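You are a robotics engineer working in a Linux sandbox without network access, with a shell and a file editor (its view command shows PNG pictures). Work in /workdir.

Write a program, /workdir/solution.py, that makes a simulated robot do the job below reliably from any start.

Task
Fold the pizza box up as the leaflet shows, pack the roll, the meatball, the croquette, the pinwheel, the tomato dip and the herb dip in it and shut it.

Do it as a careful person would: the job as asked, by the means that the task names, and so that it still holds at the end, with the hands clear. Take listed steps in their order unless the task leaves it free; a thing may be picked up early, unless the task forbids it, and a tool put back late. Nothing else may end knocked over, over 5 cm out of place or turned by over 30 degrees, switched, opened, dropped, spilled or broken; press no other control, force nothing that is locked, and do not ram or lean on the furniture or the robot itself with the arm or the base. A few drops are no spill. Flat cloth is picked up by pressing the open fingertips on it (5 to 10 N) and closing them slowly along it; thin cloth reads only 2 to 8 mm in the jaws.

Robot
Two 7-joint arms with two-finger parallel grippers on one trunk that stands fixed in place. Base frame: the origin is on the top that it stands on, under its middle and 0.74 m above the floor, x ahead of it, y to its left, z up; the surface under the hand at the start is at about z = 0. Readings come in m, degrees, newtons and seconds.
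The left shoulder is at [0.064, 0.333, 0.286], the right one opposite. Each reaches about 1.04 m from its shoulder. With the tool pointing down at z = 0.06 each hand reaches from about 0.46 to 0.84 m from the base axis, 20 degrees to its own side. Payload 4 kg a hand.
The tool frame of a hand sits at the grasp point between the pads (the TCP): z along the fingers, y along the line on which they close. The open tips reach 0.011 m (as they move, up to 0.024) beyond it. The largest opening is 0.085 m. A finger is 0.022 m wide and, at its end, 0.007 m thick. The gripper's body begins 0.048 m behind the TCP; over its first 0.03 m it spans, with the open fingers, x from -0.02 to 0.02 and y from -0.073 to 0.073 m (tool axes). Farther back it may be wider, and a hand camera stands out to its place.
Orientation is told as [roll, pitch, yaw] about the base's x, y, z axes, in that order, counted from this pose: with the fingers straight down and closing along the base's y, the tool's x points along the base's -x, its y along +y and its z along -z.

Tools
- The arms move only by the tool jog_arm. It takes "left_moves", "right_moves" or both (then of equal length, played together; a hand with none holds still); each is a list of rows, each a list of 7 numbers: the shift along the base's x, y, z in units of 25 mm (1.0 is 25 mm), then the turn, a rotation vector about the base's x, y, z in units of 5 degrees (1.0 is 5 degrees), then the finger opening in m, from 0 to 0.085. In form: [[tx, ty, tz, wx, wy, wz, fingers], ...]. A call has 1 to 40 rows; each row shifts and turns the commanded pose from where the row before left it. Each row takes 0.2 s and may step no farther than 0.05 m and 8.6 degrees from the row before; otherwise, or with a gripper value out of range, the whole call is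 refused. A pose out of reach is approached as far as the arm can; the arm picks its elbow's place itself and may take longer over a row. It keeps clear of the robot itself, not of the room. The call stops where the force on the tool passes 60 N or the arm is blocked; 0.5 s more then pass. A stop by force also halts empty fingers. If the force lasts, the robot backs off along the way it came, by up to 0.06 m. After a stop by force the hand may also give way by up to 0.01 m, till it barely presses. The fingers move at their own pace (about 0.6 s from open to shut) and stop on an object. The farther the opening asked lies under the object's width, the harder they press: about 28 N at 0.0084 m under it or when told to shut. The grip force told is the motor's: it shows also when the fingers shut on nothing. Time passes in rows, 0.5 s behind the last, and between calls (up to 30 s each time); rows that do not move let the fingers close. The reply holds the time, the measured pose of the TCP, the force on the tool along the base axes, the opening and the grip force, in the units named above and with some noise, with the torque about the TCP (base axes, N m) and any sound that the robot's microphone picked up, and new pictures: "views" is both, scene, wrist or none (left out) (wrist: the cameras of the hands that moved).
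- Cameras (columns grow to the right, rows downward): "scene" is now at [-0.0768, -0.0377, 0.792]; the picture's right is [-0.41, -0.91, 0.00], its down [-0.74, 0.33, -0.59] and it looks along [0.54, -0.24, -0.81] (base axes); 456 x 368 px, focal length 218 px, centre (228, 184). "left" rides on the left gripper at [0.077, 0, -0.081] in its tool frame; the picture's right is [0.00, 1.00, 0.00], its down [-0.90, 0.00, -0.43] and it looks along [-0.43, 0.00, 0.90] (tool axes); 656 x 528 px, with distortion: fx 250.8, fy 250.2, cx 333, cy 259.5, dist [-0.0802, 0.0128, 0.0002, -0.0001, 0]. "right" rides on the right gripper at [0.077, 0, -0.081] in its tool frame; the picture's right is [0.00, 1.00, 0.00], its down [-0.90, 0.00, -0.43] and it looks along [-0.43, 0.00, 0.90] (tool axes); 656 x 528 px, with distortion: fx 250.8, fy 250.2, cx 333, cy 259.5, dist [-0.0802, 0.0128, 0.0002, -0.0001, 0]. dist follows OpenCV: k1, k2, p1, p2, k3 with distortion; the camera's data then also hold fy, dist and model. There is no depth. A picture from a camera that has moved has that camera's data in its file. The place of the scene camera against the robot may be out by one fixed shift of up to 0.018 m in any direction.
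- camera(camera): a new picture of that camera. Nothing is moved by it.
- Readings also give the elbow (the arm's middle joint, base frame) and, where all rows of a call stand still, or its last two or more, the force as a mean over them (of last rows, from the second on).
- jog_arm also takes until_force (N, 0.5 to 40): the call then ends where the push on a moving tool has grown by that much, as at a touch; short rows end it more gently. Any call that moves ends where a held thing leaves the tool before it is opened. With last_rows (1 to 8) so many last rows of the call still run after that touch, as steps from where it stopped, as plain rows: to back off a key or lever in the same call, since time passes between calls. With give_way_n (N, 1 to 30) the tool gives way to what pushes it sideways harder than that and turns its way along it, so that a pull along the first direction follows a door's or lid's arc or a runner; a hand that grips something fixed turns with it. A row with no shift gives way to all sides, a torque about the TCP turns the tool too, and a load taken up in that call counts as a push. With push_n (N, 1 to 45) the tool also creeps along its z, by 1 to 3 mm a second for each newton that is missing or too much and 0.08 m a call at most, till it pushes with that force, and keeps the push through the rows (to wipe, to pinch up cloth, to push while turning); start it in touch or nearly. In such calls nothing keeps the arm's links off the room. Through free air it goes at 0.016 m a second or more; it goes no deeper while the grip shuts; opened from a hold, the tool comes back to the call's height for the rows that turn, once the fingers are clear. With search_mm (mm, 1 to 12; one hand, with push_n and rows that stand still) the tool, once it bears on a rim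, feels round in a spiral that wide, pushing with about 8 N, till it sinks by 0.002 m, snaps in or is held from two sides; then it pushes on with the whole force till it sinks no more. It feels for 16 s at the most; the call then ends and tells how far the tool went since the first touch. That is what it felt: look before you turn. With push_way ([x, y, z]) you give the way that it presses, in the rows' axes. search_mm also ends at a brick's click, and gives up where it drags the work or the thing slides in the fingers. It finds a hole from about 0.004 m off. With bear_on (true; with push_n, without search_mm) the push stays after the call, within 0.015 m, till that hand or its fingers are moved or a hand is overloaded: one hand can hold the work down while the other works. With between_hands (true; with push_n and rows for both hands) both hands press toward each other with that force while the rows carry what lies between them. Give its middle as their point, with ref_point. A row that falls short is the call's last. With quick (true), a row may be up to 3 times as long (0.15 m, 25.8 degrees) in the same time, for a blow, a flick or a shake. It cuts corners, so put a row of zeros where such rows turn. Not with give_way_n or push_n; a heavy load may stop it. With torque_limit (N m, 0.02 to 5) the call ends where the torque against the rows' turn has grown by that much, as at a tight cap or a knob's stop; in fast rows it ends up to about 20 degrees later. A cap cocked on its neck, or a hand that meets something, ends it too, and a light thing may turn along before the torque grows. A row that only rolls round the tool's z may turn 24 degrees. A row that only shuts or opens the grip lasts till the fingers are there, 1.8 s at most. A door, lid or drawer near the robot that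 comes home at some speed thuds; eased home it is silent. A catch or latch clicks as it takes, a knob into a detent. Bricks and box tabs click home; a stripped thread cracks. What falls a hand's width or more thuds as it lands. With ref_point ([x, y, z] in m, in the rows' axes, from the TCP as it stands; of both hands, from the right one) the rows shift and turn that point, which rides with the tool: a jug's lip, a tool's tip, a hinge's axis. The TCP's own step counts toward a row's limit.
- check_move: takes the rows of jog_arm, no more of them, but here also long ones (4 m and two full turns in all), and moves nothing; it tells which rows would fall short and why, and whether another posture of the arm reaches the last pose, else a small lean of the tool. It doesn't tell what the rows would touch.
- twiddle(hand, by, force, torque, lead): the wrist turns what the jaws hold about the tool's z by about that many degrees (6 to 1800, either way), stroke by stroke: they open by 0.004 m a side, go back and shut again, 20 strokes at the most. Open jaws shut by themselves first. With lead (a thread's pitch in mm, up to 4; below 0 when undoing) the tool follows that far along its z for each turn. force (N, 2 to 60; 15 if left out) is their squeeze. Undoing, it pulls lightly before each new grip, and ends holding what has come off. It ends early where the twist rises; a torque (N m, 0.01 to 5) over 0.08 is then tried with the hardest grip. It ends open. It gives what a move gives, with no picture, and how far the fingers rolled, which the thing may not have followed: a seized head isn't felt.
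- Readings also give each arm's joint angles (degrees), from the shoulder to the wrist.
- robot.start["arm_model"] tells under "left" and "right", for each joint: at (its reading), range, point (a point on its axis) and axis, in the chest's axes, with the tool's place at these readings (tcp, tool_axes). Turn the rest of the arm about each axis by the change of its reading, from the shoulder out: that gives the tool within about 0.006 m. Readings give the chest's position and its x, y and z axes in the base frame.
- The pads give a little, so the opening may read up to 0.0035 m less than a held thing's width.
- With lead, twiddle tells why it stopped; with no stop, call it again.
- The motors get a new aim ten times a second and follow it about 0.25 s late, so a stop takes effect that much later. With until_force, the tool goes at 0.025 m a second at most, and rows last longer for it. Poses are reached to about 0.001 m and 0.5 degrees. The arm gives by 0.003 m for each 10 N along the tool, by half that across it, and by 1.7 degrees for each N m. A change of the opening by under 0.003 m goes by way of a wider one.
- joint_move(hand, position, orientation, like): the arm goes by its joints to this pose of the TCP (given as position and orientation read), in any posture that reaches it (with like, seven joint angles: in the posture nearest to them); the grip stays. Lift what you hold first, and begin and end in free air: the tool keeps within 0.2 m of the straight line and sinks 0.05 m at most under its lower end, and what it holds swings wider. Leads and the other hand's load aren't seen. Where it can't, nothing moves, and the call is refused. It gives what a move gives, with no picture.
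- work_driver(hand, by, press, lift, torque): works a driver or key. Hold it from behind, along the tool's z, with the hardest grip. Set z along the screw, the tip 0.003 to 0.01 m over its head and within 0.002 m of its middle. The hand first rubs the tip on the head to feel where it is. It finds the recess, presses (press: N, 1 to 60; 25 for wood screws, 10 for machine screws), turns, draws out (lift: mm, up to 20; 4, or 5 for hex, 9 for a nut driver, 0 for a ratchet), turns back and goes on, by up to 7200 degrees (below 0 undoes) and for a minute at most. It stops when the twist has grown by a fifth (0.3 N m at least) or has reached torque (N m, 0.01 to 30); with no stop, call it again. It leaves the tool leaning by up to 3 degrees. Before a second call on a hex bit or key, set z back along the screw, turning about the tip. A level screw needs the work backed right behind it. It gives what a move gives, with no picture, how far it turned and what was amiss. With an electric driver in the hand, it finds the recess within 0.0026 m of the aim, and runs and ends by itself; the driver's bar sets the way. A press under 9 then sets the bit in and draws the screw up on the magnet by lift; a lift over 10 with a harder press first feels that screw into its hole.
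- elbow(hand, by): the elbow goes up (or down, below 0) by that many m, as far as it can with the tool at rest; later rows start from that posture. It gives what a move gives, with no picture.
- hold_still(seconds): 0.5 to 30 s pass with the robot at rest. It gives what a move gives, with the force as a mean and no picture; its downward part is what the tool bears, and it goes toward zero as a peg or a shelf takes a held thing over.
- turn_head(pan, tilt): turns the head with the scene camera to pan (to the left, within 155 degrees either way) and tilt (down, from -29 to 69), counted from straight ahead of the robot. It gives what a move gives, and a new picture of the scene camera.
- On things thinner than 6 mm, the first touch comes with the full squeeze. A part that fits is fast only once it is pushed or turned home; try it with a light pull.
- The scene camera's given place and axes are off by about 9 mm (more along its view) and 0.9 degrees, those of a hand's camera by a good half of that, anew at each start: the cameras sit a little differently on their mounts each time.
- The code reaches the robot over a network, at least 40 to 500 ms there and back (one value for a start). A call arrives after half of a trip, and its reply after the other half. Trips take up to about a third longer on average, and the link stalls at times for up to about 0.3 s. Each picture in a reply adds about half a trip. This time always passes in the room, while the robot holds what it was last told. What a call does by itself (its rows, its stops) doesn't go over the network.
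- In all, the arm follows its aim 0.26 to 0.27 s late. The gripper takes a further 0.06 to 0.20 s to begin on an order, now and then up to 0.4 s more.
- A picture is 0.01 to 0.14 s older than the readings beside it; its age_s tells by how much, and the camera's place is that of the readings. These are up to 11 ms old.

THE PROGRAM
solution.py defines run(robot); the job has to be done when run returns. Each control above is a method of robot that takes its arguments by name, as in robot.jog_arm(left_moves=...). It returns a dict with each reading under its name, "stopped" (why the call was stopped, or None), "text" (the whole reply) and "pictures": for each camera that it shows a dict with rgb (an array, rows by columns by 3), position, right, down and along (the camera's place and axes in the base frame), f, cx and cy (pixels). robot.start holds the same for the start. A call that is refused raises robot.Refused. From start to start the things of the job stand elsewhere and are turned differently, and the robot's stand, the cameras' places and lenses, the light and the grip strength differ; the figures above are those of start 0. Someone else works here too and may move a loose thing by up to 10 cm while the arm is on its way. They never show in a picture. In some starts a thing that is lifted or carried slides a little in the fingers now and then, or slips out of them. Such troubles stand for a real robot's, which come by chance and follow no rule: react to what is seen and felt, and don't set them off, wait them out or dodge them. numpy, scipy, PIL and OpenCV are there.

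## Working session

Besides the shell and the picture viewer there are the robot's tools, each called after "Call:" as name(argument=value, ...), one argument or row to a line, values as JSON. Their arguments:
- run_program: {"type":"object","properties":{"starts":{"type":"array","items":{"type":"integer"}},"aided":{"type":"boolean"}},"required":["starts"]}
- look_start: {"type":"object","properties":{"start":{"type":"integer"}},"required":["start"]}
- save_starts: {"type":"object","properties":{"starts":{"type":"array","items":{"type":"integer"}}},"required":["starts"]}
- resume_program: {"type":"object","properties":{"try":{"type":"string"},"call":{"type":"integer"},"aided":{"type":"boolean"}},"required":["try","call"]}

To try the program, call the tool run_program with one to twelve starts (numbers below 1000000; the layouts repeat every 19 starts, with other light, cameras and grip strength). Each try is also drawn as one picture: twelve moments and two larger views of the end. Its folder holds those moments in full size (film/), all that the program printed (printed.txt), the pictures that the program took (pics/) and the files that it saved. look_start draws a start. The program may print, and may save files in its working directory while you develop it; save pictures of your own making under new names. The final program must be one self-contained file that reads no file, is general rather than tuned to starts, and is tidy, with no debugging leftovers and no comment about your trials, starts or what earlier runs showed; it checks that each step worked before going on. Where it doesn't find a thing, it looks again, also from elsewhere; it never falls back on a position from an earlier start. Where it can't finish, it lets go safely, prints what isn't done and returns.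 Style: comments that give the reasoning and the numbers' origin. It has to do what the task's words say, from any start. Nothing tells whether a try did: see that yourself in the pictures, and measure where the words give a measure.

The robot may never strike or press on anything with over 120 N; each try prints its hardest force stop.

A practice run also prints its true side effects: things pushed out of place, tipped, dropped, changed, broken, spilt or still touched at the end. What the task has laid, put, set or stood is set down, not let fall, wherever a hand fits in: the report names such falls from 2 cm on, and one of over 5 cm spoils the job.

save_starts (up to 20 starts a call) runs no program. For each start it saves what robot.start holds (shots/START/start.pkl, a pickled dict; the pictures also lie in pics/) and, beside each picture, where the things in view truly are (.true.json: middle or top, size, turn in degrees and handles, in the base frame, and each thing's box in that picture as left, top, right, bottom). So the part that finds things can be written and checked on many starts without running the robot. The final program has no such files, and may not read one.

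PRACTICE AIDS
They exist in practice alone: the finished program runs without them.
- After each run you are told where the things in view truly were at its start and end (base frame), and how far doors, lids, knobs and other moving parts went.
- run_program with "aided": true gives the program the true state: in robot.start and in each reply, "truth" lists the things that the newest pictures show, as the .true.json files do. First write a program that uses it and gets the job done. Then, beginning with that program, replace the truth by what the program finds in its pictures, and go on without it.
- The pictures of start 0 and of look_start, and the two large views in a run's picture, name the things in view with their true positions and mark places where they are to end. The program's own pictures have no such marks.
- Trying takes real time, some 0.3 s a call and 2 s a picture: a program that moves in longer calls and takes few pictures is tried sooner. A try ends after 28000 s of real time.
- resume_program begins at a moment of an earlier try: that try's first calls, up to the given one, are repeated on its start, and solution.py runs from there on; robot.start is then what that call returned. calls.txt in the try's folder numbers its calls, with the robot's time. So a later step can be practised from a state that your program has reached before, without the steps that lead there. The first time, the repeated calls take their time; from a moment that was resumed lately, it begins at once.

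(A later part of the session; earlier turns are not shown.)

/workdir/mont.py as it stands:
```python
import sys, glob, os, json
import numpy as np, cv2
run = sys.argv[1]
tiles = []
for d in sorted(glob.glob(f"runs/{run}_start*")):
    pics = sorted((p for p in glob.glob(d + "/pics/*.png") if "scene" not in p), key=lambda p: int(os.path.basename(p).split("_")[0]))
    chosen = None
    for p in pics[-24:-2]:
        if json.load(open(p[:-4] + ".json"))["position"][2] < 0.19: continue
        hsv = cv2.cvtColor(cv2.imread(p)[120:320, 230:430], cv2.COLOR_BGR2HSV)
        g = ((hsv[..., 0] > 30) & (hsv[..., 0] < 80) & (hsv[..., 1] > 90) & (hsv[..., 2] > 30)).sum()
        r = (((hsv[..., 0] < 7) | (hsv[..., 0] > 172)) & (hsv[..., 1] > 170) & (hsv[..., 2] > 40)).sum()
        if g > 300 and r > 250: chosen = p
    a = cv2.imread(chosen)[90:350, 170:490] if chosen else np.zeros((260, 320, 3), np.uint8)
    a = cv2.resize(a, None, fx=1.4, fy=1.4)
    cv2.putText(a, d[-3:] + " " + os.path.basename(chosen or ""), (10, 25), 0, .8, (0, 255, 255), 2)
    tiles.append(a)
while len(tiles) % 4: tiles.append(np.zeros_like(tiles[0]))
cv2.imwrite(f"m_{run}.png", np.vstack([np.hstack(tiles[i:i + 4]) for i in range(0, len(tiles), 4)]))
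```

View /workdir/v353.png

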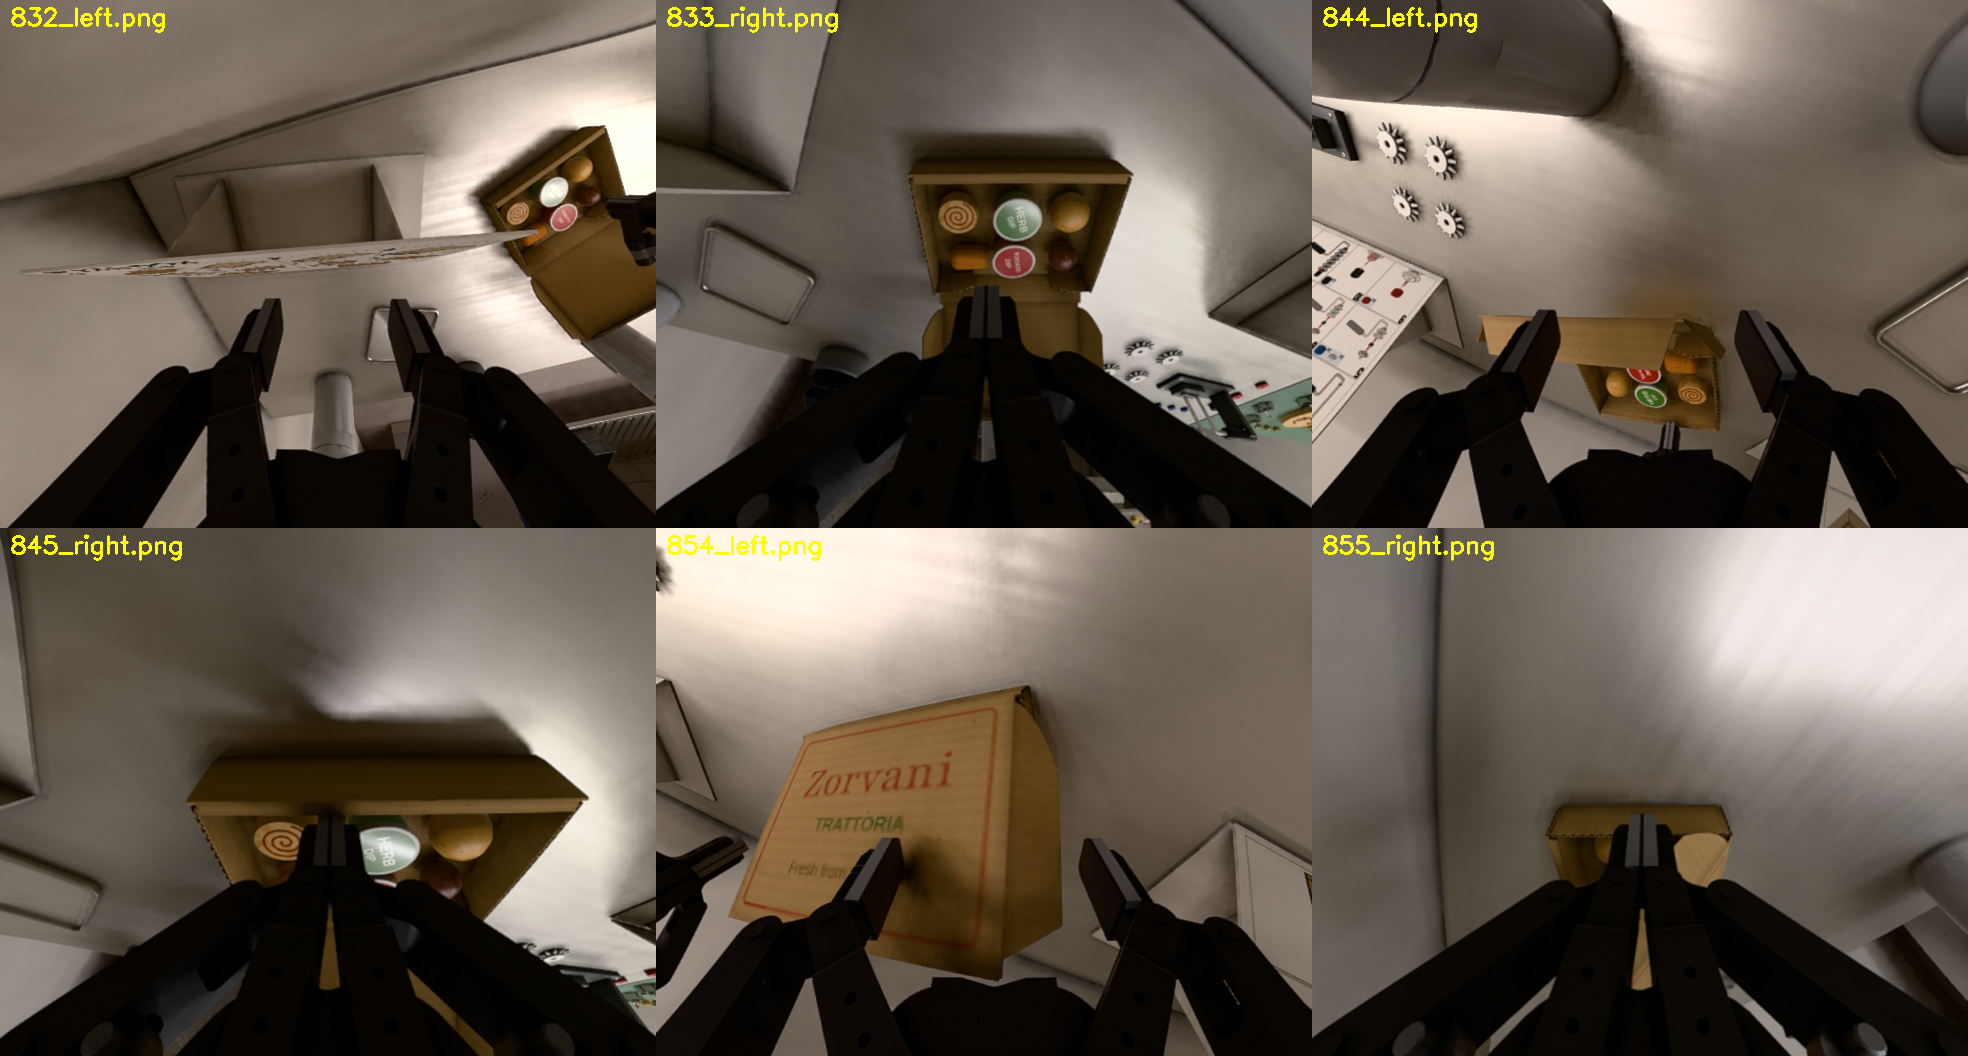

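Call:
run_program(
  starts=[354,355,356,357],
)

```text
start 354: the program ran to its end; ended at 1780 s after 799 calls; force stops 0; side effects: none; picture: runs/102_start354/film.png
truly, at the start (base frame, m): pizza box middle [0.216, 0.422, 0.002], turned -86.0 degrees; roll middle [0.143, 0.63, 0.019], turned -59.0 degrees; pizza box inside top [0.218, 0.422, 0.003], turned -86.0 degrees; meatball middle [0.201, 0.673, 0.019], turned -59.0 degrees; croquette middle [0.095, 0.695, 0.017], turned -59.0 degrees; pinwheel middle [0.153, 0.737, 0.014], turned -59.0 degrees; tomato dip middle [0.065, 0.16, 0.015], turned 136.0 degrees; herb dip middle [0.161, 0.19, 0.015], turned 155.0 degrees; baking tray middle [0.148, 0.684, 0.006], turned 36.0 degrees; pizza box left front ear middle [0.11, 0.531, 0.002], turned to 0.0 degrees (shut 90.0, open 0.0); pin wheel middle [0.28, -0.01, 0.006], turned 145.0 degrees; pizza box left side middle [0.208, 0.538, 0.002], turned to 0.0 degrees (shut 90.0, open 0.0); pin wheel middle [0.28, -0.1, 0.006], turned 134.0 degrees; pizza box right lid wing middle [0.415, 0.33, 0.002], turned to 0.0 degrees (shut 90.0, open 0.0); pizza box right back ear middle [0.321, 0.313, 0.002], turned to 0.0 degrees (shut 90.0, open 0.0); pin wheel middle [0.19, -0.01, 0.006], turned 123.0 degrees
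truly, at the end (base frame, m): pizza box inside top [0.472, 0.238, 0.003], turned 42.0 degrees; pizza box wall top middle [0.523, 0.182, 0.042], turned to 85.8 degrees (shut 90.0, open 0.0); pizza box lid middle [0.47, 0.24, 0.038], turned to 92.1 degrees (shut 90.0, open 0.0); pizza box inner wall middle [0.52, 0.185, 0.022], turned to 93.2 degrees (shut 90.0, open 0.0); pizza box front wall middle [0.525, 0.18, 0.022], turned to 89.3 degrees (shut 90.0, open 0.0); pizza box lid flap middle [0.516, 0.189, 0.019], turned to 98.1 degrees (shut 90.0, open 0.0); pizza box left lid wing middle [0.403, 0.177, 0.023], turned to 87.4 degrees (shut 90.0, open 0.0); pizza box right lid wing middle [0.54, 0.301, 0.023], turned to 87.3 degrees (shut 90.0, open 0.0); pizza box left side middle [0.402, 0.172, 0.022], turned to 91.0 degrees (shut 90.0, open 0.0); pizza box right side middle [0.545, 0.301, 0.022], turned to 90.4 degrees (shut 90.0, open 0.0); pin wheel middle [0.28, -0.01, 0.006], turned 145.0 degrees; pizza box back wall middle [0.422, 0.293, 0.022], turned to 90.6 degrees (shut 90.0, open 0.0); pizza box left back ear middle [0.37, 0.242, 0.021], turned to 90.8 degrees (shut 90.0, open 0.0); pin wheel middle [0.19, -0.01, 0.006], turned 123.0 degrees; pin wheel middle [0.28, -0.1, 0.006], turned 134.0 degrees; pin wheel middle [0.19, -0.1, 0.006], turned 112.0 degrees
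truly, parts that move: pizza box left front ear turns from 90 (shut) to 0 (open) degrees: 0 at the start, -78.9 to 172 on the way, 89.5 at the end; pizza box left side turns from 90 (shut) to 0 (open) degrees: 0 at the start, 0 to 161.1 on the way, 91 at the end; pizza box right lid wing turns from 90 (shut) to 0 (open) degrees: 0 at the start, 0 to 102.7 on the way, 87.3 at the end; pizza box right back ear turns from 90 (shut) to 0 (open) degrees: 0 at the start, -76.4 to 172 on the way, 91.4 at the end; pizza box back wall turns from 90 (shut) to 0 (open) degrees: -0 at the start, -0.2 to 90.7 on the way, 90.6 at the end; pizza box lid turns from 90 (shut) to 0 (open) degrees: 0 at the start, -0.2 to 92.1 on the way, 92.1 at the end; pizza box left back ear turns from 90 (shut) to 0 (open) degrees: 0 at the start, -78.9 to 172 on the way, 90.8 at the end; pizza box left lid wing turns from 90 (shut) to 0 (open) degrees: 0 at the start, 0 to 100.2 on the way, 87.4 at the end

start 355: the program ran to its end; ended at 1679 s after 769 calls; force stops 0; side effects: none; picture: runs/102_start355/film.png
truly, at the start (base frame, m): pizza box middle [0.336, -0.41, 0.002], turned 98.0 degrees; roll middle [0.154, -0.715, 0.019], turned -112.0 degrees; pizza box inside top [0.334, -0.411, 0.003], turned 98.0 degrees; meatball middle [0.223, -0.736, 0.019], turned -112.0 degrees; croquette middle [0.177, -0.639, 0.017], turned -112.0 degrees; pinwheel middle [0.246, -0.66, 0.014], turned -112.0 degrees; tomato dip middle [0.304, -0.141, 0.015], turned -159.0 degrees; herb dip middle [0.024, -0.138, 0.015], turned 136.0 degrees; pizza box leaflet middle [-0.094, -0.658, 0.133], turned 84.0 degrees; baking tray middle [0.2, -0.688, 0.006], turned -17.0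 degrees; pizza box left lid wing middle [0.163, -0.544, 0.002], turned to 0.0 degrees (shut 90.0, open 0.0); pin wheel middle [0.3, 0.06, 0.006], turned -79.0 degrees; pin wheel middle [0.3, 0.15, 0.006], turned -90.0 degrees; pizza box left back ear middle [0.258, -0.539, 0.002], turned to 0.0 degrees (shut 90.0, open 0.0); pizza box right front ear middle [0.416, -0.281, 0.002], turned to 0.0 degrees (shut 90.0, open 0.0); pizza box lid flap middle [0.063, -0.45, 0.002], turned to 0.0 degrees (shut 90.0, open 0.0)
truly, at the end (base frame, m): pizza box inside top [0.367, -0.107, 0.003], turned 134.0 degrees; pizza box wall top middle [0.422, -0.055, 0.042], turned to 82.3 degrees (shut 90.0, open 0.0); pizza box lid middle [0.365, -0.109, 0.038], turned to 92.1 degrees (shut 90.0, open 0.0); pizza box inner wall middle [0.419, -0.058, 0.023], turned to 96.6 degrees (shut 90.0, open 0.0); pizza box front wall middle [0.424, -0.053, 0.022], turned to 89.3 degrees (shut 90.0, open 0.0); pizza box lid flap middle [0.414, -0.062, 0.019], turned to 97.9 degrees (shut 90.0, open 0.0); pizza box left lid wing middle [0.43, -0.175, 0.023], turned to 87.4 degrees (shut 90.0, open 0.0); pizza box right lid wing middle [0.302, -0.041, 0.023], turned to 87.2 degrees (shut 90.0, open 0.0); pizza box left side middle [0.434, -0.176, 0.022], turned to 90.7 degrees (shut 90.0, open 0.0); pizza box right side middle [0.302, -0.036, 0.022], turned to 89.6 degrees (shut 90.0, open 0.0); pizza box back wall middle [0.313, -0.159, 0.022], turned to 90.6 degrees (shut 90.0, open 0.0); pizza box right back ear middle [0.265, -0.103, 0.022], turned to 91.4 degrees (shut 90.0, open 0.0); pin wheel middle [0.3, 0.06, 0.006], turned -79.0 degrees; pin wheel middle [0.21, 0.06, 0.006], turned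 -57.0 degrees; pin wheel middle [0.21, 0.15, 0.006], turned -68.0 degrees; pin wheel middle [0.12, 0.06, 0.006], turned -35.0 degrees
truly, parts that move: pizza box left lid wing turns from 90 (shut) to 0 (open) degrees: 0 at the start, 0 to 105.2 on the way, 87.4 at the end; pizza box left back ear turns from 90 (shut) to 0 (open) degrees: 0 at the start, -78.9 to 171.5 on the way, 90.9 at the end; pizza box right front ear turns from 90 (shut) to 0 (open) degrees: 0 at the start, -76 to 171.9 on the way, 89.5 at the end; pizza box lid flap turns from 90 (shut) to 0 (open) degrees: 0 at the start, 0 to 172 on the way, 97.9 at the end; pizza box front wall turns from 90 (shut) to 0 (open) degrees: -0 at the start, -0.1 to 91.2 on the way, 89.3 at the end; pizza box back wall turns from 90 (shut) to 0 (open) degrees: -0 at the start, -0.4 to 90.7 on the way, 90.6 at the end; pizza box right side turns from 90 (shut) to 0 (open) degrees: 0 at the start, -0.1 to 159.9 on the way, 89.6 at the end; pizza box wall top turns from 90 (shut) to 0 (open) degrees: -0 at the start, -0 to 99.1 on the way, 82.3 at the end

start 356: the program ran to its end; ended at 1678 s after 805 calls; force stops 0; side effects: none; picture: runs/102_start356/film.png
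truly, at the start (base frame, m): pizza box middle [0.275, 0.352, 0.002], turned -95.0 degrees; roll middle [0.127, 0.751, 0.019], turned 108.0 degrees; pizza box inside top [0.277, 0.352, 0.003], turned -95.0 degrees; meatball middle [0.06, 0.723, 0.019], turned 108.0 degrees; croquette middle [0.158, 0.677, 0.017], turned 108.0 degrees; pinwheel middle [0.091, 0.649, 0.014], turned 108.0 degrees; tomato dip middle [0.079, 0.134, 0.015], turned -37.0 degrees; herb dip middle [0.253, 0.109, 0.015], turned -15.0 degrees; pizza box leaflet middle [0.415, 0.743, 0.133], turned -71.0 degrees; pin wheel middle [0.28, -0.01, 0.006], turned 145.0 degrees; pizza box left back ear middle [0.381, 0.46, 0.002], turned to 0.0 degrees (shut 90.0, open 0.0); pizza box left lid wing middle [0.475, 0.442, 0.002], turned to 0.0 degrees (shut 90.0, open 0.0); pin wheel middle [0.28, -0.1, 0.006], turned 134.0 degrees; pizza box left side middle [0.286, 0.469, 0.002], turned to 0.0 degrees (shut 90.0, open 0.0); pin wheel middle [0.19, -0.01, 0.006], turned 123.0 degrees; pin wheel middle [0.19, -0.1, 0.006], turned 112.0 degrees
truly, at the end (base frame, m): pizza box inside top [0.449, 0.144, 0.003], turned 62.0 degrees; pizza box wall top middle [0.515, 0.109, 0.042], turned to 85.4 degrees (shut 90.0, open 0.0); pizza box lid middle [0.446, 0.146, 0.038], turned to 92.1 degrees (shut 90.0, open 0.0); pizza box inner wall middle [0.512, 0.111, 0.022], turned to 93.5 degrees (shut 90.0, open 0.0); pizza box front wall middle [0.518, 0.108, 0.022], turned to 89.3 degrees (shut 90.0, open 0.0); pizza box lid flap middle [0.507, 0.114, 0.019], turned to 97.8 degrees (shut 90.0, open 0.0); pizza box right lid wing middle [0.491, 0.227, 0.023], turned to 87.3 degrees (shut 90.0, open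 0.0); pizza box right side middle [0.496, 0.229, 0.022], turned to 90.0 degrees (shut 90.0, open 0.0); pizza box left lid wing middle [0.405, 0.063, 0.023], turned to 87.3 degrees (shut 90.0, open 0.0); pizza box left side middle [0.405, 0.058, 0.022], turned to 90.1 degrees (shut 90.0, open 0.0); pizza box back wall middle [0.383, 0.179, 0.022], turned to 90.6 degrees (shut 90.0, open 0.0); pin wheel middle [0.28, -0.01, 0.006], turned 145.0 degrees; pin wheel middle [0.28, -0.1, 0.006], turned 134.0 degrees; pin wheel middle [0.19, -0.01, 0.006], turned 123.0 degrees; dough docker leaflet middle [0.499, -0.26, 0.133], turned -90.0 degrees; pin wheel middle [0.19, -0.1, 0.006], turned 112.0 degrees
truly, parts that move: pizza box left back ear turns from 90 (shut) to 0 (open) degrees: 0 at the start, -76.8 to 172 on the way, 90.2 at the end; pizza box left lid wing turns from 90 (shut) to 0 (open) degrees: 0 at the start, 0 to 100.6 on the way, 87.3 at the end; pizza box left side turns from 90 (shut) to 0 (open) degrees: 0 at the start, -0.1 to 160.1 on the way, 90.1 at the end; pizza box back wall turns from 90 (shut) to 0 (open) degrees: -0 at the start, -0.2 to 90.7 on the way, 90.6 at the end; pizza box lid turns from 90 (shut) to 0 (open) degrees: 0 at the start, -0.2 to 92.1 on the way, 92.1 at the end; pizza box front wall turns from 90 (shut) to 0 (open) degrees: -0 at the start, -0.1 to 90.8 on the way, 89.3 at the end; pizza box left front ear turns from 90 (shut) to 0 (open) degrees: 0 at the start, -76.9 to 171.7 on the way, 89.5 at the end; pizza box right back ear turns from 90 (shut) to 0 (open) degrees: 0 at the start, -77.3 to 172 on the way, 91 at the end

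start 357: the program ran to its end; ended at 1648 s after 813 calls; force stops 0; side effects: none; picture: runs/102_start357/film.png
truly, at the start (base frame, m): pizza box middle [0.23, -0.211, 0.002], turned 74.0 degrees; roll middle [0.228, -0.501, 0.019], turned 177.0 degrees; pizza box inside top [0.229, -0.211, 0.003], turned 74.0 degrees; meatball middle [0.23, -0.573, 0.019], turned 177.0 degrees; croquette middle [0.308, -0.498, 0.017], turned 177.0 degrees; pinwheel middle [0.31, -0.57, 0.014], turned 177.0 degrees; tomato dip middle [0.17, 0.015, 0.015], turned -39.0 degrees; herb dip middle [0.327, -0.024, 0.015], turned -41.0 degrees; pizza box right front ear middle [0.356, -0.126, 0.002], turned to 0.0 degrees (shut 90.0, open 0.0); pin wheel middle [0.3, 0.11, 0.006], turned -79.0 degrees; pizza box right side middle [0.262, -0.099, 0.002], turned to 0.0 degrees (shut 90.0, open 0.0); pin wheel middle [0.21, 0.11, 0.006], turned -57.0 degrees; pizza box right back ear middle [0.169, -0.073, 0.002], turned to 0.0 degrees (shut 90.0, open 0.0); pin wheel middle [0.3, 0.2, 0.006], turned -90.0 degrees; pizza box front wall middle [0.323, -0.238, 0.002], turned to -0.0 degrees (shut 90.0, open 0.0); baking tray middle [0.269, -0.536, 0.006], turned -88.0 degrees
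truly, at the end (base frame, m): pizza box inside top [0.354, -0.022, 0.003], turned -179.0 degrees; pizza box wall top middle [0.353, 0.053, 0.041], turned to 94.8 degrees (shut 90.0, open 0.0); pizza box lid middle [0.354, -0.025, 0.038], turned to 92.2 degrees (shut 90.0, open 0.0); pizza box inner wall middle [0.353, 0.049, 0.021], turned to 84.2 degrees (shut 90.0, open 0.0); pizza box front wall middle [0.352, 0.056, 0.022], turned to 89.3 degrees (shut 90.0, open 0.0); pizza box lid flap middle [0.353, 0.043, 0.019], turned to 97.8 degrees (shut 90.0, open 0.0); pizza box right lid wing middle [0.261, -0.025, 0.023], turned to 87.2 degrees (shut 90.0, open 0.0); pizza box left lid wing middle [0.447, -0.021, 0.023], turned to 87.3 degrees (shut 90.0, open 0.0); pizza box right side middle [0.258, -0.023, 0.022], turned to 89.9 degrees (shut 90.0, open 0.0); pizza box left side middle [0.451, -0.019, 0.022], turned to 90.0 degrees (shut 90.0, open 0.0); pizza box back wall middle [0.356, -0.097, 0.022], turned to 90.6 degrees (shut 90.0, open 0.0); pin wheel middle [0.3, 0.11, 0.006], turned -79.0 degrees; pin wheel middle [0.21, 0.11, 0.006], turned -57.0 degrees; pin wheel middle [0.3, 0.2, 0.006], turned -90.0 degrees; pin wheel middle [0.21, 0.2, 0.006], turned -68.0 degrees; pin wheel middle [0.12, 0.11, 0.006], turned -35.0 degrees
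truly, parts that move: pizza box right front ear turns from 90 (shut) to 0 (open) degrees: 0 at the start, -78.7 to 172 on the way, 89.5 at the end; pizza box right side turns from 90 (shut) to 0 (open) degrees: 0 at the start, 0 to 160.7 on the way, 89.9 at the end; pizza box right back ear turns from 90 (shut) to 0 (open) degrees: 0 at the start, -78.7 to 172 on the way, 90.6 at the end; pizza box front wall turns from 90 (shut) to 0 (open) degrees: -0 at the start, -0.1 to 91 on the way, 89.3 at the end; pizza box left front ear turns from 90 (shut) to 0 (open) degrees: 0 at the start, -77 to 172 on the way, 89.5 at the end; pizza box inner wall turns from 90 (shut) to 0 (open) degrees: 0 at the start, -1.5 to 110 on the way, 84.2 at the end; pizza box wall top turns from 90 (shut) to 0 (open) degrees: -0 at the start, -0 to 99.1 on the way, 94.8 at the end; pizza box left side turns from 90 (shut) to 0 (open) degrees: 0 at the start, 0 to 160.2 on the way, 90 at the end
```

```bash
cd /workdir; python mont.py 102
```

```text
(no output)
```

View /workdir/m_102.png

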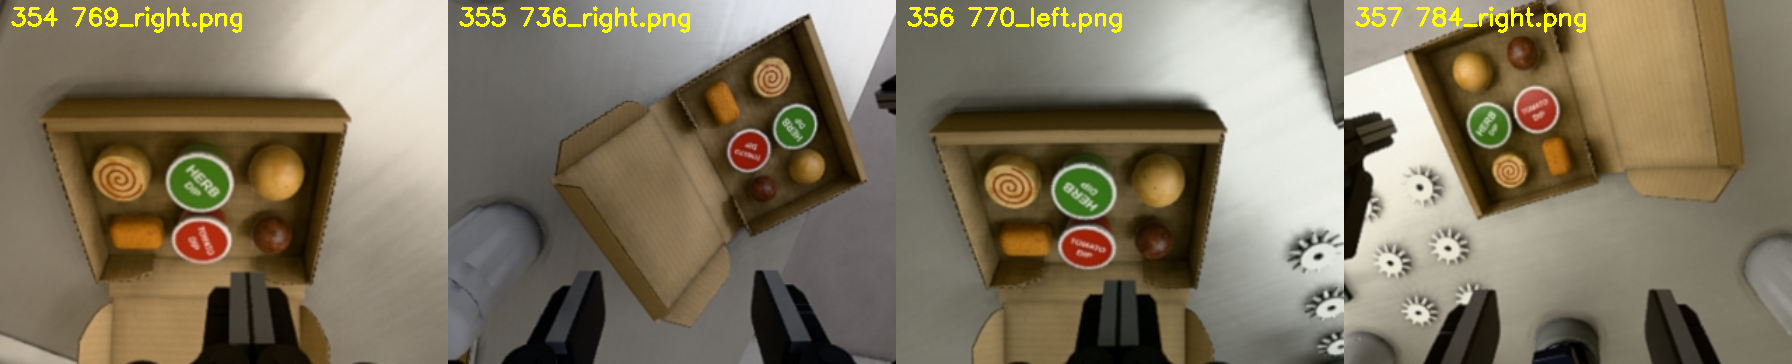

